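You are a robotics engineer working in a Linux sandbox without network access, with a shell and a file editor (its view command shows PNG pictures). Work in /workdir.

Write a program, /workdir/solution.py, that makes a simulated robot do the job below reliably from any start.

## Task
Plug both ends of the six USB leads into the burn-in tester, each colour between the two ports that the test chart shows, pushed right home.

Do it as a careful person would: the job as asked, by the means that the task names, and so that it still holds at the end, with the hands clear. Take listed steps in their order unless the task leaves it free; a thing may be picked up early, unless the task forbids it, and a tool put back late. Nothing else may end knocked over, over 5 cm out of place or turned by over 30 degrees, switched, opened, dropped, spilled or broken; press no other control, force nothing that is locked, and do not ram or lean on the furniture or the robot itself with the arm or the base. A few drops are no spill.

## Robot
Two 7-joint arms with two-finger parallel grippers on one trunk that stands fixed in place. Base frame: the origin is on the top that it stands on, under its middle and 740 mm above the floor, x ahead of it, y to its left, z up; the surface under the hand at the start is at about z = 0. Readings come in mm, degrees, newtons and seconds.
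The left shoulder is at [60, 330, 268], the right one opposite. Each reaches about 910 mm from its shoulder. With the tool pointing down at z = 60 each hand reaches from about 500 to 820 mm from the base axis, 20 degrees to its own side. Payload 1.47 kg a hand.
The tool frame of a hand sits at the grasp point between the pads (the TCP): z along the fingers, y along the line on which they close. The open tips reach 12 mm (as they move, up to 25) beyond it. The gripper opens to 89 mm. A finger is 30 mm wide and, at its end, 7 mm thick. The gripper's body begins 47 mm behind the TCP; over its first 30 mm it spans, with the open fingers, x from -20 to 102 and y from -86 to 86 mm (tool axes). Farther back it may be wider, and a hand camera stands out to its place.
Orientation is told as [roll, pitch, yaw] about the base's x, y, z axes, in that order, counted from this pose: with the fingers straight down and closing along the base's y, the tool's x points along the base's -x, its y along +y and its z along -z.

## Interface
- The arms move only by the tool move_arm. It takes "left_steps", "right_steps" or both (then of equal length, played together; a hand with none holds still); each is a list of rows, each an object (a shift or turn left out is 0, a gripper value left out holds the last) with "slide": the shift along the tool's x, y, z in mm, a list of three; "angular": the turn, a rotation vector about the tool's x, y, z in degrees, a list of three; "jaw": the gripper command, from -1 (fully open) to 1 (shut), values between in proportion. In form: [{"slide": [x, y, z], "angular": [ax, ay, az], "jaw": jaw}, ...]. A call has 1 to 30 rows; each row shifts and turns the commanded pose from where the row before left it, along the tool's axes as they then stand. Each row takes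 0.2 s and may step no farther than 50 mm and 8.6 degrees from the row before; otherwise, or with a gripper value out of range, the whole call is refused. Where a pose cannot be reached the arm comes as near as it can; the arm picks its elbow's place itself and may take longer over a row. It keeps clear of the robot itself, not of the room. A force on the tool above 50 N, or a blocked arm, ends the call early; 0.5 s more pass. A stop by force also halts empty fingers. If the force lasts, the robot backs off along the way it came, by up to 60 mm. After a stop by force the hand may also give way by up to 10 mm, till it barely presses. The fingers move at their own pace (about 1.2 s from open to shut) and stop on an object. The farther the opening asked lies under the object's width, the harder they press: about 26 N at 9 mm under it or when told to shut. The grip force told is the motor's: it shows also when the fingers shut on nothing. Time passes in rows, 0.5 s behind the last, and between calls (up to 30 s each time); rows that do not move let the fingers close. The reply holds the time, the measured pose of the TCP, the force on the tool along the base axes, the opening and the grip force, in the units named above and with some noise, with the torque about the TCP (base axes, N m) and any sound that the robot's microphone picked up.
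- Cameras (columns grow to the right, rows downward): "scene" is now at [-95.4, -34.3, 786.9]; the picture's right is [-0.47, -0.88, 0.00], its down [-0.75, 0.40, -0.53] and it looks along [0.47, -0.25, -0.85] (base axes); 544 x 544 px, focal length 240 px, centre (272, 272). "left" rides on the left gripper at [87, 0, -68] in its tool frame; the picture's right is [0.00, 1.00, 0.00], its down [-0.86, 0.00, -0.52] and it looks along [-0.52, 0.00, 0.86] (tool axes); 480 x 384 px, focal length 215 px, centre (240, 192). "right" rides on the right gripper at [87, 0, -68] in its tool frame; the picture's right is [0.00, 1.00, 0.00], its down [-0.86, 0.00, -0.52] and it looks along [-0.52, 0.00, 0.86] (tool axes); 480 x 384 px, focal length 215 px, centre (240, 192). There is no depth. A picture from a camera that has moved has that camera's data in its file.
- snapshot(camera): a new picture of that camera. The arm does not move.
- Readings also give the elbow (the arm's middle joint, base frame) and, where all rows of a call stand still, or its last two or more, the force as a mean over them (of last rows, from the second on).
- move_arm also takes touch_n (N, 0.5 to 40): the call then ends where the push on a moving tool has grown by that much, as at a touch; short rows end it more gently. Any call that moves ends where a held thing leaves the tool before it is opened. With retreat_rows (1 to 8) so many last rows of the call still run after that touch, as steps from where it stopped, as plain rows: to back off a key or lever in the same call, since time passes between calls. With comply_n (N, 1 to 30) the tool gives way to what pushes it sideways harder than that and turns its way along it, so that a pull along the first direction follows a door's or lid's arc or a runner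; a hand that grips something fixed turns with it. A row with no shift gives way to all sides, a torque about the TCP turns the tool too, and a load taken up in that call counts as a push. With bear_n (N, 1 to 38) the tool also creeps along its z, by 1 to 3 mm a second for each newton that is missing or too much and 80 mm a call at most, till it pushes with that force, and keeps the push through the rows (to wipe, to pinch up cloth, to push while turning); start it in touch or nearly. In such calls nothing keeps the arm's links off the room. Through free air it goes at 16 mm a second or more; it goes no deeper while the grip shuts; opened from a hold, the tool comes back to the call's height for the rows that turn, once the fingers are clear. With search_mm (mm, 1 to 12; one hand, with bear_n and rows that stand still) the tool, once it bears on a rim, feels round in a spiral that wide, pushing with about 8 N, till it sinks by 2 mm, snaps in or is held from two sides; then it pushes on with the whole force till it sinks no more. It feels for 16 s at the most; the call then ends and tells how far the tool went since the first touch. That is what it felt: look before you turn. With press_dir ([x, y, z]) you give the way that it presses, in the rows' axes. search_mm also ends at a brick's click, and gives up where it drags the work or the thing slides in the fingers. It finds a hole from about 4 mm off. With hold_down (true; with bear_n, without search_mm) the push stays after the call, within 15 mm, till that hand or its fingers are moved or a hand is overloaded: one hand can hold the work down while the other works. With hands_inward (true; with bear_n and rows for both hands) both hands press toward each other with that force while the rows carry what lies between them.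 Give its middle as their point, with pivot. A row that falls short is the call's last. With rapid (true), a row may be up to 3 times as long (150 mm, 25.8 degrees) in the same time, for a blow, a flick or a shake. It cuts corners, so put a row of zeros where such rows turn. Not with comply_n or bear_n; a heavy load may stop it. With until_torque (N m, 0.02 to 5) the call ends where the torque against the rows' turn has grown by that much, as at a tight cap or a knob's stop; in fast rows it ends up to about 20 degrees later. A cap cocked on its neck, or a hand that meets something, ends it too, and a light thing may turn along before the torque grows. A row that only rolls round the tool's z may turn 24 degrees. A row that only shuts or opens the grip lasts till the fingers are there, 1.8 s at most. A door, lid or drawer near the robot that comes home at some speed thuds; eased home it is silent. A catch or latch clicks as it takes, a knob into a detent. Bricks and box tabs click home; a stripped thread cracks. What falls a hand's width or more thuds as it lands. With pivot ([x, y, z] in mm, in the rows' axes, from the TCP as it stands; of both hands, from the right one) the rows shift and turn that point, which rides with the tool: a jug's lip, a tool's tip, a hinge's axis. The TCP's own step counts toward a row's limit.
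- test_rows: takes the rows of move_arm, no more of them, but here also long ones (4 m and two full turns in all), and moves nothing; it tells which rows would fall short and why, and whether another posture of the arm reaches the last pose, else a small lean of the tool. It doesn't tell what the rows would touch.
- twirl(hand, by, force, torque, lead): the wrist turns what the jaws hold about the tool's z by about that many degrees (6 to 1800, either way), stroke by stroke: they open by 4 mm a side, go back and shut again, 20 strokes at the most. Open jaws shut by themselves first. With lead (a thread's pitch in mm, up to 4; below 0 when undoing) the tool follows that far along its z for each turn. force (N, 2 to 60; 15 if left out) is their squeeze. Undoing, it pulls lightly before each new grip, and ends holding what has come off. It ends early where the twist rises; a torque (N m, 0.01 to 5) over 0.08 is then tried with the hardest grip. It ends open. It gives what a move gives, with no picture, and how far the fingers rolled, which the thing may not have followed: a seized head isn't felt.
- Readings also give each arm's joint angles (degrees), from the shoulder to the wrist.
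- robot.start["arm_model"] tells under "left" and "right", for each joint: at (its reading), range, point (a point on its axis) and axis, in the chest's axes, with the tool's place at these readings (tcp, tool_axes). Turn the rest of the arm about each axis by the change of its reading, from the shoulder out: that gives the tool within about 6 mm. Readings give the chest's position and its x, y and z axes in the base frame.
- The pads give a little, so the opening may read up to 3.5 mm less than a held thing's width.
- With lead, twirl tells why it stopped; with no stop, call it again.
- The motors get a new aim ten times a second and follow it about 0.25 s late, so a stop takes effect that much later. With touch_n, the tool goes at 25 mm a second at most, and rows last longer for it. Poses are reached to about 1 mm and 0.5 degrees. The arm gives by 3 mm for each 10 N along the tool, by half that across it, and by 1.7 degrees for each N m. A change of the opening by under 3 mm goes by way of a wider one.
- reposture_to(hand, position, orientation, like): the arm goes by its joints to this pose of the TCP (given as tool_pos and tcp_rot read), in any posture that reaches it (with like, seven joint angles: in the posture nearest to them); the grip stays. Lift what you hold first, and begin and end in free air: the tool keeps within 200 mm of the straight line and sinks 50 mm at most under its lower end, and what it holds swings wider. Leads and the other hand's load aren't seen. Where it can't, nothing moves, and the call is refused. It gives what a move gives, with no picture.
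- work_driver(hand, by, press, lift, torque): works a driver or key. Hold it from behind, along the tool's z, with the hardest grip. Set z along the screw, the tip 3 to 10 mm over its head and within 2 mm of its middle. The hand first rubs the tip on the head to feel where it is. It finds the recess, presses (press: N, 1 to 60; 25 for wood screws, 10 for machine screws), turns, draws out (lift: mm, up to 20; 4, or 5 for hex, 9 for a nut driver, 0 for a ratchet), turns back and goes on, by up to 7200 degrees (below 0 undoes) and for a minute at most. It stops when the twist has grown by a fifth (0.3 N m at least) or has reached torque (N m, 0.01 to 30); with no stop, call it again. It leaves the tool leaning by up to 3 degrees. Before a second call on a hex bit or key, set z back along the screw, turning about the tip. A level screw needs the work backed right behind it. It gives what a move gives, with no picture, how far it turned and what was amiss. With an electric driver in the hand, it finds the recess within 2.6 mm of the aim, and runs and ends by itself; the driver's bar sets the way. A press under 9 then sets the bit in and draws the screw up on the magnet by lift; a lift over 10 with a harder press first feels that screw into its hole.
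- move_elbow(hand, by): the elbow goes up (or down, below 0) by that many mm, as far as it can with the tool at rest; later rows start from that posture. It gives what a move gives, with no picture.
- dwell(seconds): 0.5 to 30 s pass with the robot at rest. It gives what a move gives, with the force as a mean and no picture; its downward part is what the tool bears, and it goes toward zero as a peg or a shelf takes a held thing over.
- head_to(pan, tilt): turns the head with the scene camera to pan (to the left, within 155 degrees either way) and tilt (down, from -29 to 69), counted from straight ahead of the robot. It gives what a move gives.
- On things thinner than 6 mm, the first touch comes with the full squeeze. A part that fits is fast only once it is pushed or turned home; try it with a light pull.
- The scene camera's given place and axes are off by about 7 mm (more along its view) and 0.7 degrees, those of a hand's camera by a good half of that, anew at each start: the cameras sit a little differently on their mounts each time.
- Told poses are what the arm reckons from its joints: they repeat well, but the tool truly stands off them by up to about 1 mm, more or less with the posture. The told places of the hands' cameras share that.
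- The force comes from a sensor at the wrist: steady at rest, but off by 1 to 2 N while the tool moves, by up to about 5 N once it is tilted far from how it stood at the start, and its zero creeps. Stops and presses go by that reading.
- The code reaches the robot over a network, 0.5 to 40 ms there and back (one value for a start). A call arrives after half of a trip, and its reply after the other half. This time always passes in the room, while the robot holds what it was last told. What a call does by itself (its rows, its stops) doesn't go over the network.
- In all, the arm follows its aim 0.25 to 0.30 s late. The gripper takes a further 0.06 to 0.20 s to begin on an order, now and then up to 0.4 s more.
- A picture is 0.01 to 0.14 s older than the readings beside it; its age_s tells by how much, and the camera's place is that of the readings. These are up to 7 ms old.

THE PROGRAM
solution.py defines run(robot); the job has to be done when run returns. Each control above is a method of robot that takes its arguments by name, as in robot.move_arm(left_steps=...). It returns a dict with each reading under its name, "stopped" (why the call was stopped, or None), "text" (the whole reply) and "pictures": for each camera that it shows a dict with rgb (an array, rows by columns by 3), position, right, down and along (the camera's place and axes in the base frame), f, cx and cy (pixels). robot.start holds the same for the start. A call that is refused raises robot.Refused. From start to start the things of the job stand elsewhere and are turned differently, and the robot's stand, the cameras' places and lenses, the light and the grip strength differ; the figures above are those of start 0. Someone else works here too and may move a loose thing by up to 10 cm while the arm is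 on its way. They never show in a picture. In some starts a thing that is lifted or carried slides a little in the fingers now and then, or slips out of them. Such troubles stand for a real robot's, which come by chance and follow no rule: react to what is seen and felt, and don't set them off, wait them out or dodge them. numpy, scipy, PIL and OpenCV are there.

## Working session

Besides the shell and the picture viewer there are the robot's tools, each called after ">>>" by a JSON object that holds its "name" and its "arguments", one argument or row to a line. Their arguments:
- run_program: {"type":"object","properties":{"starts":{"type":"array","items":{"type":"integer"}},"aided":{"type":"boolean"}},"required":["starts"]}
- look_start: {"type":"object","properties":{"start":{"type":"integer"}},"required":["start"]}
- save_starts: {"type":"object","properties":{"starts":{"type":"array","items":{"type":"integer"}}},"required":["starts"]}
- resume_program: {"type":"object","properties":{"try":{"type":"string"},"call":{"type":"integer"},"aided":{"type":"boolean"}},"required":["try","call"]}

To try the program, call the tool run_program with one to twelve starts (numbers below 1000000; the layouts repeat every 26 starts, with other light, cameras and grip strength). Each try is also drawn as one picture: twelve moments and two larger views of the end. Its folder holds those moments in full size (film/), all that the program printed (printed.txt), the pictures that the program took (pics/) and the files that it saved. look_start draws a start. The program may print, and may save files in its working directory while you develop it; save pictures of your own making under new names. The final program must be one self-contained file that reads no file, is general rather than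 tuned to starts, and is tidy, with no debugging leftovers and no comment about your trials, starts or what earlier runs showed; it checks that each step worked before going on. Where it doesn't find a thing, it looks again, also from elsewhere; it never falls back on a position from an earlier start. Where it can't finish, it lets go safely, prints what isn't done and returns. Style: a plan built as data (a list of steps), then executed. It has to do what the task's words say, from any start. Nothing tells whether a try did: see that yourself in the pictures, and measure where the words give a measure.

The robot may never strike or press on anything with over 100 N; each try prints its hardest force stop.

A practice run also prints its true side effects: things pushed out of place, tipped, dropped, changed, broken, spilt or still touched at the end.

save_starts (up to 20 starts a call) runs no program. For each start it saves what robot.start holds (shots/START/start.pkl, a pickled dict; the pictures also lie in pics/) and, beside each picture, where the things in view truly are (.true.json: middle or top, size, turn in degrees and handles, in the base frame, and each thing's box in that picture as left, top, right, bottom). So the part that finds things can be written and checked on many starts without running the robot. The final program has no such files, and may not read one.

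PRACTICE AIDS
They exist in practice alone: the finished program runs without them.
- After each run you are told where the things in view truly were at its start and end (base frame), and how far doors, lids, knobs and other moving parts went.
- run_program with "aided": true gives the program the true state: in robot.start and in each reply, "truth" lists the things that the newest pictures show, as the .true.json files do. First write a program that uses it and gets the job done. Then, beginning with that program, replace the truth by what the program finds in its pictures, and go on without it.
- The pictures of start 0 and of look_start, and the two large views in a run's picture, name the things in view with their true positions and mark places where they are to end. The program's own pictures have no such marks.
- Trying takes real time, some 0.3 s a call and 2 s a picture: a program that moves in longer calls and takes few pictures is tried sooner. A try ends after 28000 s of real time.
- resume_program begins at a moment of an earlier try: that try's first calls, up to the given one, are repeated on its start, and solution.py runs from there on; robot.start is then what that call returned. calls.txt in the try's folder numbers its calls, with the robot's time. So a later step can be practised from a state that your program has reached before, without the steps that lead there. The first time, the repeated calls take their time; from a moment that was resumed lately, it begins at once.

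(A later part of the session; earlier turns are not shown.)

```bash
cd /workdir && cat src/p1_base.py src/p2_kin.py
```

```text
"""Plugs the six USB leads into the burn-in tester as the test chart shows.

The right arm does the work. Lengths are in mm, in the base frame unless said otherwise.
"""
from dataclasses import dataclass, field

import cv2
import numpy as np
from scipy import ndimage, sparse
from scipy.optimize import least_squares, linear_sum_assignment
from scipy.sparse.csgraph import dijkstra
from scipy.spatial.distance import cdist
from scipy.spatial.transform import Rotation

cv2.setNumThreads(1)

X, Y, Z = np.eye(3)
COLOURS = ("red", "yellow", "green", "blue", "white", "black")


@dataclass(frozen=True)
class Kind:
    """One of a lead's two plugs, and the row of ports that takes it."""
    name: str
    body: tuple    # length, width, thickness of the moulding
    shell: tuple   # the same of the metal end
    row: float     # the row's place across the tester
    labels: str


WIDE = Kind("wide", (23.0, 16.0, 8.4), (12.0, 12.0, 4.5), 24.0, "123456")
SLIM = Kind("slim", (22.0, 12.3, 7.0), (7.0, 8.3, 2.6), -24.0, "ABCDEF")
CABLE_LENGTH = 240.0
CABLE_RADIUS = 2.0
TESTER_SIZE = np.array([240.0, 120.0, 50.0])
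PORT_COLUMNS = np.arange(6) * 38.0 - 95.0
CHART_SIZE = (420.0, 305.0)
CHART_LEAN = 30.0
MAT_SIZE = np.array([340.0, 570.0])
FINGER_REACH = 25.7        # of the nearly shut fingers, beyond the TCP
FINGER_HALF_WIDTH = 15.0
CAMERA_PLACE = np.array([86.3, 0.0, -66.4])    # in the tool frame


class Trouble(Exception):
    """A step did not work out; the text says why."""


class NoWay(Trouble):
    """The arm has no room for a move, and has not begun it."""


# ---------------------------------------------------------------- geometry

def unit(v):
    v = np.asarray(v, float)
    return v / np.maximum(np.linalg.norm(v, axis=-1, keepdims=True), 1e-9)


def norm(v):
    return np.linalg.norm(v, axis=-1)


def turn(axis, degrees):
    return Rotation.from_rotvec(np.asarray(axis) * np.radians(degrees)).as_matrix()


def rotvec(matrix):
    return Rotation.from_matrix(matrix).as_rotvec()


def heading(v):
    return float(np.degrees(np.arctan2(v[1], v[0])))


def toward(degrees):
    return np.array([np.cos(np.radians(degrees)), np.sin(np.radians(degrees)), 0.0])


def wrap(degrees):
    return (degrees + 180.0) % 360.0 - 180.0


def box_distance(points, low, high):
    """Signed distance from points to an axis-aligned box."""
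    d = np.maximum(np.asarray(low) - points, points - np.asarray(high))
    return norm(np.maximum(d, 0)) + np.minimum(d.max(-1), 0)


class Pose:
    """A frame: its origin p and its axes, the columns of R."""

    def __init__(self, p=(0, 0, 0), R=np.eye(3)):
        self.p, self.R = np.array(p, float), np.array(R, float)

    def __matmul__(self, other):
        return Pose(self.out(other.p), self.R @ other.R)

    def out(self, points):
        return np.asarray(points, float) @ self.R.T + self.p

    def into(self, points):
        return (np.asarray(points, float) - self.p) @ self.R

    def inverse(self):
        return Pose(-self.p @ self.R, self.R.T)

    def shifted(self, by):
        return Pose(self.p + by, self.R)

    def nudged(self, six):
        """Shifted (mm) and turned (degrees) along its own axes."""
        return self @ Pose(six[:3], Rotation.from_rotvec(np.radians(six[3:])).as_matrix())

    def gap(self, other):
        """Distance (mm) and angle (degrees) to another pose."""
        return float(norm(other.p - self.p)), float(np.degrees(norm(rotvec(self.R.T @ other.R))))

    def steps_to(self, other, mm, degrees):
        """Evenly spaced poses on the straight way to another pose, ending with it."""
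        far, angle = self.gap(other)
        parts = np.linspace(0, 1, max(1, int(np.ceil(max(far / mm, angle / degrees)))) + 1)[1:]
        turns = Rotation.from_rotvec(np.outer(parts, rotvec(self.R.T @ other.R))).as_matrix()
        return [Pose(self.p + k * (other.p - self.p), self.R @ t) for k, t in zip(parts, turns)]


def subdivide(start, waypoints, mm, degrees):
    poses = [start]
    for pose in waypoints:
        poses += poses[-1].steps_to(pose, mm, degrees)
    return poses[1:]


def hand_axes(facing, lean=0.0):
    """Tool axes with the camera's side, and the tips by `lean` degrees, toward the heading `facing`."""
    return turn(Z, facing) @ turn(Y, -lean) @ np.diag([1.0, -1.0, -1.0])


def sight(target, distance, facing, slant, aside=0.0):
    """A tool pose whose camera sees a target clear of the fingers, slanting from the vertical toward `facing`."""
    axes = hand_axes(facing, slant + 15)
    return Pose(target - distance * hand_axes(facing, slant)[:, 2] + axes @ (aside * Y - CAMERA_PLACE), axes)


class View:
    """A picture with the pose of its camera (x right, y down, z along the sight)."""

    def __init__(self, picture, shift=np.zeros(3), mount=np.zeros(6)):
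        self.rgb = np.asarray(picture["rgb"], np.float32)
        self.f, self.centre = picture["f"], np.array([picture["cx"], picture["cy"]]) - 0.5
        axes = np.column_stack([picture["right"], picture["down"], picture["along"]])
        self.told = Pose(picture["position"] + shift, Rotation.from_matrix(axes).as_matrix())
        self.pose = self.told.nudged(mount)
        self.free = np.ones(self.rgb.shape[:2], np.float32)    # 0 where the hand hides the scene

    def project(self, points):
        local = self.pose.into(points)
        return self.centre + self.f * local[..., :2] / np.maximum(local[..., 2:], 1.0)

    def ray(self, pixels):
        flat = (np.asarray(pixels, float) - self.centre) / self.f
        return unit(np.concatenate([flat, np.ones_like(flat[..., :1])], -1) @ self.pose.R.T)

    def at_height(self, pixels, z):
        ray = self.ray(pixels)
        return self.pose.p + ray * (z - self.pose.p[2]) / np.minimum(ray[..., 2:], -1e-3)

    def sample(self, points, image=None):
        """The picture's (or a like-sized image's) values at a 2-D array of points."""
        pixels = np.clip(self.project(points), -99, 9999).astype(np.float32)
        return cv2.remap(self.rgb if image is None else image, pixels, None, cv2.INTER_LINEAR)

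    def shows(self, points):
        return self.sample(points, self.free) > 0.99


def grid(xs, ys, z=0.0):
    """Points laid out as an image: columns along xs, rows along ys."""
    x, y = np.meshgrid(xs, ys)
    return np.dstack([x, y, np.full_like(x, z, dtype=float)])


# ---------------------------------------------------------------- the arm's shape and the room

# Balls that cover the arm: link, the joint they are measured from, offset with all joints at zero, radius.
ARM_BALLS = (
    (1, 1, (0, -10, 0), 52), (1, 1, (0, 35, 0), 52), (2, 1, (0, 85, 0), 52), (2, 1, (0, 85, 70), 48),
    (2, 1, (0, 55, 140), 52), (2, 1, (0, 0, 180), 52), (3, 1, (15, 0, 240), 50), (3, 3, (0, 15, 0), 50),
    (3, 3, (0, -35, 0), 50), (4, 3, (0, -88, 0), 48), (4, 3, (-35, -88, 60), 45), (4, 3, (-70, -70, 120), 52),
    (4, 3, (-77, -10, 140), 52), (5, 3, (-77, 0, 200), 46), (5, 5, (0, -35, -75), 50), (5, 5, (0, -55, 0), 42),
    (6, 5, (0, 0, 0), 44), (6, 5, (-76, 0, -20), 44), (6, 5, (-76, 0, 40), 42), (6, 5, (-76, 0, 90), 42))
SHOULDER_BALLS, WRIST_BALLS = slice(0, 7), slice(14, None)
FINGER_BALLS = 12


def hand_balls(opening):
    """Rows of centre (tool frame), radius and wanted margin of balls that cover the hand; the fingers come last."""
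    half = opening / 2
    balls = [(0, 0, -112, 40, 4), (60, 0, -100, 12, 4)]
    for s in (-1, 1):
        balls += [(0, s * 20, -68, 23, 4), (0, s * (38 + 0.7 * half), -57, 19, 4), (0, s * (36 + 0.7 * half), -82, 20, 4),
                  (87, s * 8, -62, 17, 5), (87, s * 8, -76, 17, 5), (6, s * (half + 13), -32, 13, 2), (-6, s * (half + 13), -32, 13, 2)]
    for s in (-1, 1):
        for t in (-1, 1):
            balls += [(t * 12, s * (half + 3.5), 22.5, 4, 1), (t * 9, s * (half + 7), 4, 8, 1), (t * 9, s * (half + 7), -13, 8, 1)]
    return np.array(balls, float)


@dataclass
class Room:
    """What the arm has to keep clear of, as far as it has been seen."""
    wall_y: float            # the wall on the right
    clutter_y: float         # where the neighbouring workplace begins, on the left
    floor: float = 0.0       # nothing goes lower
    chart: Pose = None       # x along its foot, y up its face
    tester: Pose = None      # middle of its top, x along the rows, y toward the numbers
    plugged: list = field(default_factory=list)    # places of the filled ports on the tester
    other_arm: tuple = None  # centres and radii of its balls, while it is near

    def distance(self, points, loops):
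        """From points to the nearest thing that stands on the bench or beside it."""
        x, y, z = np.moveaxis(points, -1, 0)
        found = [y - self.wall_y,
                 box_distance(points, (100, self.clutter_y + 12, -50), (900, 2000, 85)),
                 box_distance(points, (-400, min(self.clutter_y + 200, 270), -50), (900, 2000, 900))]
        if self.chart is not None:
            local = self.chart.into(points)
            found.append(box_distance(local, (-CHART_SIZE[0] / 2, -99, -130), (CHART_SIZE[0] / 2, CHART_SIZE[1] + 5, 0)))
            found.append(box_distance(local, (-900, -99, -130), (self.chart.p[1] - self.clutter_y - 50, CHART_SIZE[1] + 5, 15)))
            found.append(self.chart.p[0] + 215 - x)
        if self.tester is not None:
            local = self.tester.into(points)
            found.append(box_distance(local, TESTER_SIZE * (-0.5, -0.5, -2), TESTER_SIZE * (0.5, 0.5, 0)))
            found += [box_distance(local, (u - 8, v - 4, -9), (u + 8, v + 4, 27)) for u, v in self.plugged]
            if loops and self.plugged:
                columns = [u for u, _ in self.plugged]
                found.append(box_distance(local, (min(columns) - 25, -50, -9), (max(columns) + 25, 50, 135)))
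        return np.minimum.reduce(found)

    def takes_hand(self, pose, opening, loops):
        """Whether the hand by itself has room at a pose."""
        balls = hand_balls(opening)
        return (self.distance(pose.out(balls[:, :3]), loops) >= balls[:, 3] + balls[:, 4]).all()


class Kinematics:
    """An arm's model. Postures are rows of seven angles in radians."""

    def __init__(self, start, side):
        model, chest = start["arm_model"][side], np.array(start["chest position"])
        self.limits = np.radians(model["range"]).T
        self._set(np.array(model["point"]) + chest, unit(model["axis"]), np.array(model["tcp"]) + chest,
                  Rotation.from_matrix(np.array(model["tool_axes"]).T).as_matrix())
        p, R, points, axes, _ = self.forward(-np.radians([model["at"]]))
        self._set(points[0], axes[0], p[0], R[0])
        self.base = self.points[0] * (1, 1, 0)
        self.random = np.random.default_rng(0)

    def _set(self, points, axes, tcp, tool_axes):
        self.points, self.axes, self.tcp, self.tool_axes = points, axes, tcp, tool_axes
        self.skews = [np.cross(np.eye(3), a) for a in axes]

    def forward(self, q):
        """The tool's place and axes, the joints' points and axes, and each link's motion."""
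        R, t = np.tile(np.eye(3), (len(q), 1, 1)), np.zeros((len(q), 3))
        sin, versin = np.sin(q)[..., None, None], 1 - np.cos(q)[..., None, None]
        points, axes, links = [], [], []
        for i, K in enumerate(self.skews):
            points.append(R @ self.points[i] + t)
            axes.append(R @ self.axes[i])
            R = R @ (np.eye(3) + sin[:, i] * K + versin[:, i] * (K @ K))
            t = points[-1] - R @ self.points[i]
            links.append((R, t))
        return R @ self.tcp + t, R @ self.tool_axes, np.stack(points, 1), np.stack(axes, 1), links

    def pose(self, q):
        p, R = self.forward(q[None])[:2]
        return Pose(p[0], R[0])

    def solve(self, q, pose, rounds):
        """Moves postures to a pose by the least joint motion, as the arm does; also gives how far each stays off."""
        for k in range(rounds + 1):
            p, R, points, axes, _ = self.forward(q)
            error = np.hstack([(pose.p - p) / 300, rotvec(pose.R @ R.transpose(0, 2, 1))])
            if k == rounds:
                return q, norm(error) * 300
            Jt = np.concatenate([np.cross(axes, p[:, None] - points) / 300, axes], 2)
            step = (Jt @ np.linalg.solve(Jt.transpose(0, 2, 1) @ Jt + 2e-4 * np.eye(6), error[..., None]))[..., 0]
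            q = np.clip(q + step / np.maximum(1, norm(step) / 0.7)[:, None], *self.limits)

    def postures(self, pose, near, count=160):
        """Different postures that reach a pose, elbow up."""
        seeds = self.random.uniform(np.radians([-100, -60, -100, 60, -170, -70, -170]),
                                    np.radians([100, 60, 100, 170, 170, 120, 170]), (count, 7))
        seeds[0] = near
        seeds[1:8] = near + self.random.normal(0, 0.4, (7, 7))
        q, miss = self.solve(np.clip(seeds, *self.limits), pose, 22)
        return q[(miss < 0.5) & (np.abs(q[:, :3]) < np.radians([140, 85, 140])).all(1) & (self.slack(q) > 4)]

    def balls(self, q, opening):
        """The centres, for each posture, and the radii of the balls that cover arm and hand."""
        p, R, _, _, links = self.forward(q)
        hand = hand_balls(opening)
        arm = [links[link - 1][0] @ (self.points[joint] + offset) + links[link - 1][1] for link, joint, offset, _ in ARM_BALLS]
        centres = np.concatenate([np.stack(arm, 1), hand[:, :3] @ R.transpose(0, 2, 1) + p[:, None]], 1)
        return centres, np.r_[[ball[3] for ball in ARM_BALLS], hand[:, 3]]

    def clearance(self, q, room, opening, loops=False):
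        """How much room each posture has left beyond the wanted margins (below 0: too little)."""
        centres, radii = self.balls(q, opening)
        padded = radii + np.r_[[0] * 4, [14] * (len(ARM_BALLS) - 7), [6] * 3, hand_balls(opening)[:, 4]]
        outer, outer_radii = centres[:, WRIST_BALLS], radii[WRIST_BALLS]
        column = np.dstack([outer[..., :2] - self.base[:2], np.maximum(outer[..., 2] - self.points[0][2], 0)])
        among = norm(outer[:, :, None] - centres[:, None, SHOULDER_BALLS]) - radii[SHOULDER_BALLS]
        above = centres[..., 2] - room.floor - padded
        found = [room.distance(centres, loops) - padded,
                 above - 25 if loops else above[:, :-FINGER_BALLS],
                 norm(column) - outer_radii - 64,
                 among.min(2) - outer_radii - 32,
                 box_distance(centres, (-110, -25, 0), (-25, 25, 900)) - padded - 10,
                 box_distance(centres, (-60, -45, 0), (45, 45, 130)) - padded - 5]
        if room.other_arm is not None:
            between = cdist(centres.reshape(-1, 3), room.other_arm[0]).reshape(*centres.shape[:2], -1) - room.other_arm[1] - padded[:, None]
            between[:, -FINGER_BALLS:, -FINGER_BALLS:] += 20
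            found.append(between.min(2) - (8 if loops else 0))
        return np.minimum.reduce([d.min(1) for d in found])

    def swivel(self, q):
        """How far the elbow stands out to the side."""
        points = self.forward(q)[2] - self.base
        return np.abs((points[:, 3] * unit(np.cross(points[:, 5], Z))).sum(1))

    def slack(self, q):
        """Degrees to the nearest joint limit."""
        return np.degrees(np.minimum(q - self.limits[0], self.limits[1] - q).min(-1))

    def follow(self, q, start, legs, room, opening):
        """Plays a way from each of some postures. Gives the last postures and a grade: below 0 it fails.

        A leg of the way is a list of poses and whether it has to keep clear of the plugged leads' loops.
        """
        grade = np.full(len(q), 30.0)
        for waypoints, loops in legs:
            trail = [q]
            for start in subdivide(start, waypoints, 30, 8):
                q, miss = self.solve(q, start, 2)
                jump = np.degrees(np.abs(q - trail[-1]).max(1))
                grade = np.minimum.reduce([grade, 30 - 15 * miss, 38 - jump, self.slack(q) - 4])
                trail.append(q)
                if grade.max(initial=-1) < 0:
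                    return q, grade
            alive = grade >= 0
            if waypoints:
                trail = np.stack(trail[1:])[:, alive]
                clear = self.clearance(trail.reshape(-1, 7), room, opening, loops).reshape(trail.shape[:2]).min(0)
                grade[alive] = np.where(clear < 0, clear, np.minimum(grade[alive], 8 + clear))
                grade = np.minimum(grade, 30 - self.swivel(q) / 11)
        return q, grade

    def best_posture(self, start, legs, near, room, opening):
        """The posture in which to begin a way, or None if there is none."""
        q = self.postures(start, near)
        grade = self.follow(q, start, [([start], True), *legs], room, opening)[1]
        if grade.max(initial=-1) < 0:
            return None
        return q[np.argmax(np.where(grade >= 0, np.minimum(grade, 22) - 1.2 * norm(q - near), -np.inf))]

    def route(self, start, goal, room, opening):
        """Postures that lead from one posture to another through free air, the tool staying high; or None."""
        ends = np.array([start, goal])
        least, lowest = min(25.0, self.clearance(ends, room, opening, True).min() - 1), self.forward(ends)[0][:, 2].min() - 40

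        def free(a, b):
            line = np.linspace(a, b, 2 + int(np.abs(b - a).max() / 0.06))
            p, R = self.forward(line)[:2]
            return p[:, 2].min() > lowest and R[:, 2, 2].max() < -0.2 and self.clearance(line, room, opening, True).min() >= least

        if free(start, goal):
            return [goal]
        trees = [[[start]], [[goal]]]
        for k in range(500):
            grown, other = trees[k % 2], trees[1 - k % 2]
            aim = start + self.random.random() * (goal - start) + self.random.normal(0, 0.25 + k / 400, 7)
            aim = np.clip(aim, self.limits[0] + 0.1, self.limits[1] - 0.1)
            branch = min(grown, key=lambda path: norm(path[-1] - aim))
            aim = branch[-1] + (aim - branch[-1]) * min(1, self.random.uniform(0.3, 2) / norm(aim - branch[-1]))
            if not free(branch[-1], aim):
                continue
            grown.append(branch + [aim])
            facing = min(other, key=lambda path: norm(path[-1] - aim))
            if free(aim, facing[-1]):
                path = grown[-1] + facing[::-1]
                path, short = path[::-1] if k % 2 else path, []
                while len(path) > 1:
                    path = path[next(i for i in range(len(path) - 1, 0, -1) if i == 1 or free(path[0], path[i])):]
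                    short.append(path[0])
                return short
        return None
```

```bash
cd /workdir && cat src/p3_arm.py src/p7_survey.py src/p8_skills.py
```

```text
# ---------------------------------------------------------------- moving the arm

TOOL_AT_ZERO = np.diag([-1.0, 1.0, -1.0])
FREE_HEIGHT = 280.0    # of the TCP, clear of all that is on the bench


def read_pose(reply, side):
    return Pose(reply[side + "_tool_pos"], Rotation.from_euler("xyz", reply[side + "_tcp_rot"], degrees=True).as_matrix() @ TOOL_AT_ZERO)


def pose_arguments(pose):
    return {"position": pose.p.tolist(), "orientation": Rotation.from_matrix(pose.R @ TOOL_AT_ZERO).as_euler("xyz", degrees=True).tolist()}


def rows_along(start, poses):
    return [{"slide": a.into(b.p).tolist(), "angular": np.degrees(rotvec(a.R.T @ b.R)).tolist()}
            for a, b in zip([start] + poses, poses)]


def raised(pose, height):
    return pose.shifted(max(0.0, height - pose.p[2]) * Z)


def jaw_row(opening):
    return {"jaw": float(np.clip(1 - opening / 44.5, -1, 1))}


class Arm:
    """The right arm with its gripper and camera."""

    def __init__(self, robot, room):
        self.robot, self.room, self.reply = robot, room, robot.start
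        self.model = Kinematics(robot.start, "right")
        self.aim = self.pose    # the commanded pose
        self.camera_shift = self.pose.out(CAMERA_PLACE) - robot.start["pictures"]["right"]["position"]
        self.mount = np.zeros(6)    # how the camera sits off its told pose
        self.heard = []

    @property
    def pose(self):
        return read_pose(self.reply, "right")

    @property
    def posture(self):
        return np.radians(self.reply["right_joint angles"])

    @property
    def opening(self):
        return self.reply["right_width"]

    @property
    def force(self):
        return np.array(self.reply.get("right_mean force", self.reply["right_wrist_force"]))

    def note(self, reply):
        self.reply = reply
        if reply.get("heard"):
            self.heard.append(str(reply["heard"]))
        return reply["stopped"]

    def move(self, *waypoints, mm=35.0, degrees=8.0, touch=None, settle=0):
        """Goes straight through the waypoints at so many mm and degrees a row. Tells whether a touch ended it."""
        poses = subdivide(self.aim, waypoints, mm, degrees) + [waypoints[-1]] * settle
        options = {} if touch is None else {"touch_n": touch}
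        for i in range(0, len(poses), 30):
            part = poses[i:i + 30]
            stopped = self.note(self.robot.move_arm(right_steps=rows_along(self.aim, part), **options))
            if stopped and "as much as was asked" in stopped:
                here = self.pose
                self.aim = min([self.aim] + subdivide(self.aim, part, 0.25, 0.25), key=lambda pose: np.hypot(*pose.gap(here)))
                return True
            self.aim = part[-1]
            far, angle = self.aim.gap(self.pose)
            if stopped or far > 6 + 0.4 * norm(self.force) or angle > 5:
                self.aim = self.pose
                raise Trouble(f"the arm fell short of its way ({stopped or 'out of reach'})")
        return False

    def shift(self, by, **options):
        return self.move(self.aim.shifted(by), **options)

    def press(self, direction, newtons, rows=6, **options):
        """Bears in a direction with a force; the commanded pose is then unknown until `relax`."""
        return self.note(self.robot.move_arm(right_steps=[{}] * rows, bear_n=newtons,
                                              press_dir=(direction @ self.pose.R).tolist(), **options))

    def grip(self, opening):
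        self.note(self.robot.move_arm(right_steps=[jaw_row(opening)]))
        return self.opening

    def rest(self, seconds=0.5):
        self.note(self.robot.dwell(seconds=seconds))

    def grade(self, *legs):
        return self.model.follow(self.posture[None], self.aim, legs, self.room, self.opening)[1][0]

    def in_the_open(self, pose, height):
        """A pose raised to a height and brought out from the robot and the wall."""
        out = np.maximum(pose.p, (150, self.room.wall_y + 200, 0)) * (1, 1, 0) - self.model.base
        return Pose(self.model.base + unit(out) * max(norm(out), 310) + max(height, pose.p[2]) * Z, pose.R)

    def take_posture(self, goal):
        """Goes to a posture by the joints, round the things of the room."""
        route = []
        for _ in range(24):
            route = route or self.model.route(self.posture, goal, self.room, self.opening)
            if route is None:
                break
            part = 1 / (1 + int(np.abs(route[0] - self.posture)[:6].max() / 0.8))
            q = self.posture + part * (route[0] - self.posture)
            pose = self.model.pose(q)
            try:
                stopped = self.note(self.robot.reposture_to(hand="right", **pose_arguments(pose), like=np.degrees(q).tolist()))
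            except self.robot.Refused:
                break
            self.aim = self.pose if stopped else pose
            if stopped:
                raise Trouble(f"the arm was stopped ({stopped})")
            route = route[1:] if part == 1 else route
            if not route:
                return
            if np.abs(q - self.posture).max() > 0.3:
                route = []
        raise NoWay("no free way for the arm")

    def go(self, pose, then=(), loops=False, height=FREE_HEIGHT):
        """Goes to a pose in free air, in a posture from which it can go on through the poses `then`."""
        if not self.room.takes_hand(pose, self.opening, True) or not all(self.room.takes_hand(p, self.opening, loops) for p in then):
            raise NoWay("no room for the hand")
        onward, entry = (list(then), loops), self.in_the_open(pose, height)
        for least in (8, 0, 0):
            rise = [raised(self.aim, height), self.in_the_open(self.aim, height)]
            for way in ([pose], [rise[0], raised(pose, height), pose], [rise[1], entry, pose]):
                if self.grade((way, True), onward) >= least:
                    return self.move(*way, mm=48, settle=2)
            goal = self.model.best_posture(entry, [([raised(pose, height), pose], True), onward], self.posture, self.room, self.opening)
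            if goal is None:
                goal = self.model.best_posture(entry, [([pose], True), onward], self.posture, self.room, self.opening)
            if goal is None and least == 0:
                break
            if goal is not None:
                self.move(*next((way for way in (rise, rise[1:], rise[:1]) if self.grade((way, False)) >= -3), [self.aim]), mm=48)
                self.take_posture(goal)
        raise NoWay("the arm cannot get there")

    def look(self):
        view = View(self.robot.snapshot(camera="right")["pictures"]["right"], self.camera_shift, self.mount)
        half = self.opening / 2
        for s in (-1, 1):
            for near, far, low, high, x in ((-1.5, 9, 5, 28, 17), (-1.5, 16, -25, 12, 17), (-1.5, 22, -45, -17, 21), (10, 75, -55, -26, 18)):
                corners = [(a, s * (half + b), c) for a in (-x, x) for b in (near, far) for c in (low, high)]
                cv2.fillConvexPoly(view.free, cv2.convexHull(view.project(self.pose.out(corners)).astype(np.int32)), 0)
        view.free[335:] = 0
        return view



class LeftHand:
    """The left hand, which only holds a plug while the right hand changes its grip."""

    GRIP = Pose((FINGER_HALF_WIDTH - 4.5, 9 - FINGER_REACH, 0), np.column_stack([X, -Z, Y]))    # in the plug's frame
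    BACK = Pose((0, 0, -110))
    POSTURE = np.array([62, -7, 1, 148, 4, -52, -92])
    SWING = 80.0    # to its own side

    def __init__(self, arm):
        self.arm, self.aim = arm, read_pose(arm.reply, "left")

    def _call(self, reply, aim):
        stopped = self.arm.note(reply)
        self.aim = read_pose(reply, "left") if stopped else aim
        if stopped:
            raise Trouble(f"the left arm was stopped ({stopped})")

    def move(self, pose, mm=30.0):
        poses = self.aim.steps_to(pose, mm, 7) + [pose]
        self._call(self.arm.robot.move_arm(left_steps=rows_along(self.aim, poses)), pose)

    def grip(self, opening):
        self._call(self.arm.robot.move_arm(left_steps=[jaw_row(opening)]), self.aim)
        return self.arm.reply["left_width"]

    def swing(self, angle):
        """Goes to its place before the hand-over point, turned about its base."""
        base = self.arm.model.base * (1, -1, 0)
        pose = Pose(base, turn(Z, angle)) @ (HANDOVER @ self.GRIP @ self.BACK).shifted(-base)
        like = self.POSTURE - angle * np.eye(7)[0]
        self._call(self.arm.robot.reposture_to(hand="left", **pose_arguments(pose), like=like.tolist()), pose)


# ---------------------------------------------------------------- getting to know the workplace

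class Bench:
    """The workplace as the right hand's camera finds it."""

    def __init__(self, robot):
        self.robot = robot
        self.mat, _ = find_mat([View(picture) for picture in robot.start["pictures"].values()])
        self.room = Room(self.mat[1] - 347, self.mat[1] + 307, floor=60.0, chart=chart_pose(self.mat + 180 * X))
        self.arm = Arm(robot, self.room)
        self.left = LeftHand(self.arm)
        self.columns = None

    def park_left_arm(self):
        self.left.grip(24)
        self.left.move(Pose((420, 120, 450), self.left.aim.R), mm=48)
        self.left.swing(LeftHand.SWING)

    def photograph(self, choices):
        """Takes pictures from the first of some series of poses that the arm has room for."""
        for poses in choices:
            try:
                self.arm.go(poses[0], then=poses[1:], loops=True)
            except NoWay:
                continue
            views = [self.arm.look()]
            for pose in poses[1:]:
                self.arm.move(pose, mm=48, settle=2)
                views.append(self.arm.look())
            return views
        raise NoWay("no room for the camera")

    def read_chart(self):
        for aside in (0, 60, -60):
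            middle = self.room.chart.out((0, 170, 0))
            view, = self.photograph([sight(middle, 300, 0, slant, aside)] for slant in (35, 20, 5))
            chart, score = find_chart(view, self.mat + 190 * X)
            self.columns = read_chart(view, chart) if score > 0.5 else None
            if self.columns:
                self.room.chart = chart
                return
        raise Trouble("the chart cannot be read")

    def find_tester(self):
        self.arm.grip(0)
        self.arm.shift(max(0, 390 - self.arm.aim.p[2]) * Z)
        for place in (self.mat, self.mat + 120 * Y, self.mat - 120 * Y):
            view, = self.photograph([sight(place, 400, 0, slant)] for slant in (-10, -25))
            tester, score = search_tester(view, place, 170, range(-150, -29, 3))
            if score > 0.4:
                self.room.tester, self.room.floor = tester, 0.0
                return
        raise Trouble("the tester is not to be seen")

    def calibrate(self):
        """Finds how the camera sits on the hand, from the tester's marks seen from several sides."""
        views = []
        for distance, facing, slant, aside in ((200, 0, -30, 0), (170, 0, 15, 0), (160, 50, -5, 40), (190, 90, -20, 0),
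                                               (160, -50, -5, -40), (190, -90, -20, 0), (260, 0, -10, 0)):
            try:
                views += self.photograph([[sight(self.room.tester.p, distance, facing, slant, aside)]])
            except NoWay:
                continue
        tester = self.room.tester
        for _ in range(2):
            tester, self.arm.mount, agree = fit_tester(views, tester, self.arm.mount)
        if agree < 40:
            raise Trouble("the tester's marks are not clear")
        self.room.tester, self.tint = tester, camera_tint(views, self.mat)

    def evidence(self, view, colour):
        view.bench = bench_pixels(view, self.room)
        return Evidence(view, likeness(view, colour, self.tint, 40))

    def survey_leads(self, colours):
        views = []
        for offset in ((200, 170), (30, 170), (-150, 170), (-150, -170), (30, -170), (200, -170)):
            try:
                views += self.photograph([sight(self.mat + (*offset, 0), 320, 0, slant, aside)] for slant in (0, -15, -30, -40) for aside in (0, -60))
            except NoWay:
                continue
        for view in views:
            view.bench = bench_pixels(view, self.room)
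        return find_leads(views, colours, self.tint, self.room, self.mat)

    def locate_plug(self, colour, kind, near, facing, reach=30, top=30, flatness=0.0):
        """Looks for a plug near a place from three sides."""
        views = self.photograph([sight(near, distance, side, slant, aside) for aside in asides]
                                for distance in (150 + reach, 200 + reach) for side in facing + np.array([0, 180, 90, -90]) for slant in (-5, 20, -30)
                                for asides in ((-80, 0, 80), (-150, -90, -30), (150, 90, 30)))
        span = np.arange(-reach, reach + 1, 2.0)
        points = np.stack([grid(span + near[0], span + near[1], z) for z in np.arange(2, top, 2.0)])
        evidence = [self.evidence(view, colour) for view in views]
        return (*find_plug(evidence, kind, points, flatness), evidence)



# ---------------------------------------------------------------- handling plugs

LOW_CORNER = np.array([-FINGER_HALF_WIDTH, 0.0, FINGER_REACH])    # of the fingers, in the tool frame


def grasp_pose(plug, kind, angle):
    """The tool's pose that takes a plug by its sides, the fingers at `angle` to it and short of its shoulder."""
    axes = hand_axes(0, 90 - angle)
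    back = min(1.0 + 2 * FINGER_HALF_WIDTH * np.sin(np.radians(angle)), 26.0)
    for under in np.arange(-9.0, 0.1, 0.25):
        tool = plug @ Pose((-back, 0, under) - axes @ LOW_CORNER, axes)
        half = kind.body[1] / 2 + 12
        if tool.out([(s * FINGER_HALF_WIDTH, t * half, FINGER_REACH) for s in (-1, 1) for t in (-1, 1)])[:, 2].min() > 0:
            break
    return tool


def port_pose(tester, kind, column):
    """The pose of a plug that sits home in a port, its z toward the tester's nearer side."""
    outward = np.sign(kind.row) * Y
    return tester @ Pose((PORT_COLUMNS[column], kind.row, 1.0), np.column_stack([-Z, np.cross(outward, -Z), outward]))


def squared(held):
    """A plug's pose in the tool frame once the fingers have shut on its sides."""
    along = unit(held.R[:, 0] * (1, 0, 1))
    across = np.sign(held.R[1, 1]) * Y
    return Pose(held.p * (1, 0, 1), np.column_stack([along, across, np.cross(along, across)]))
```

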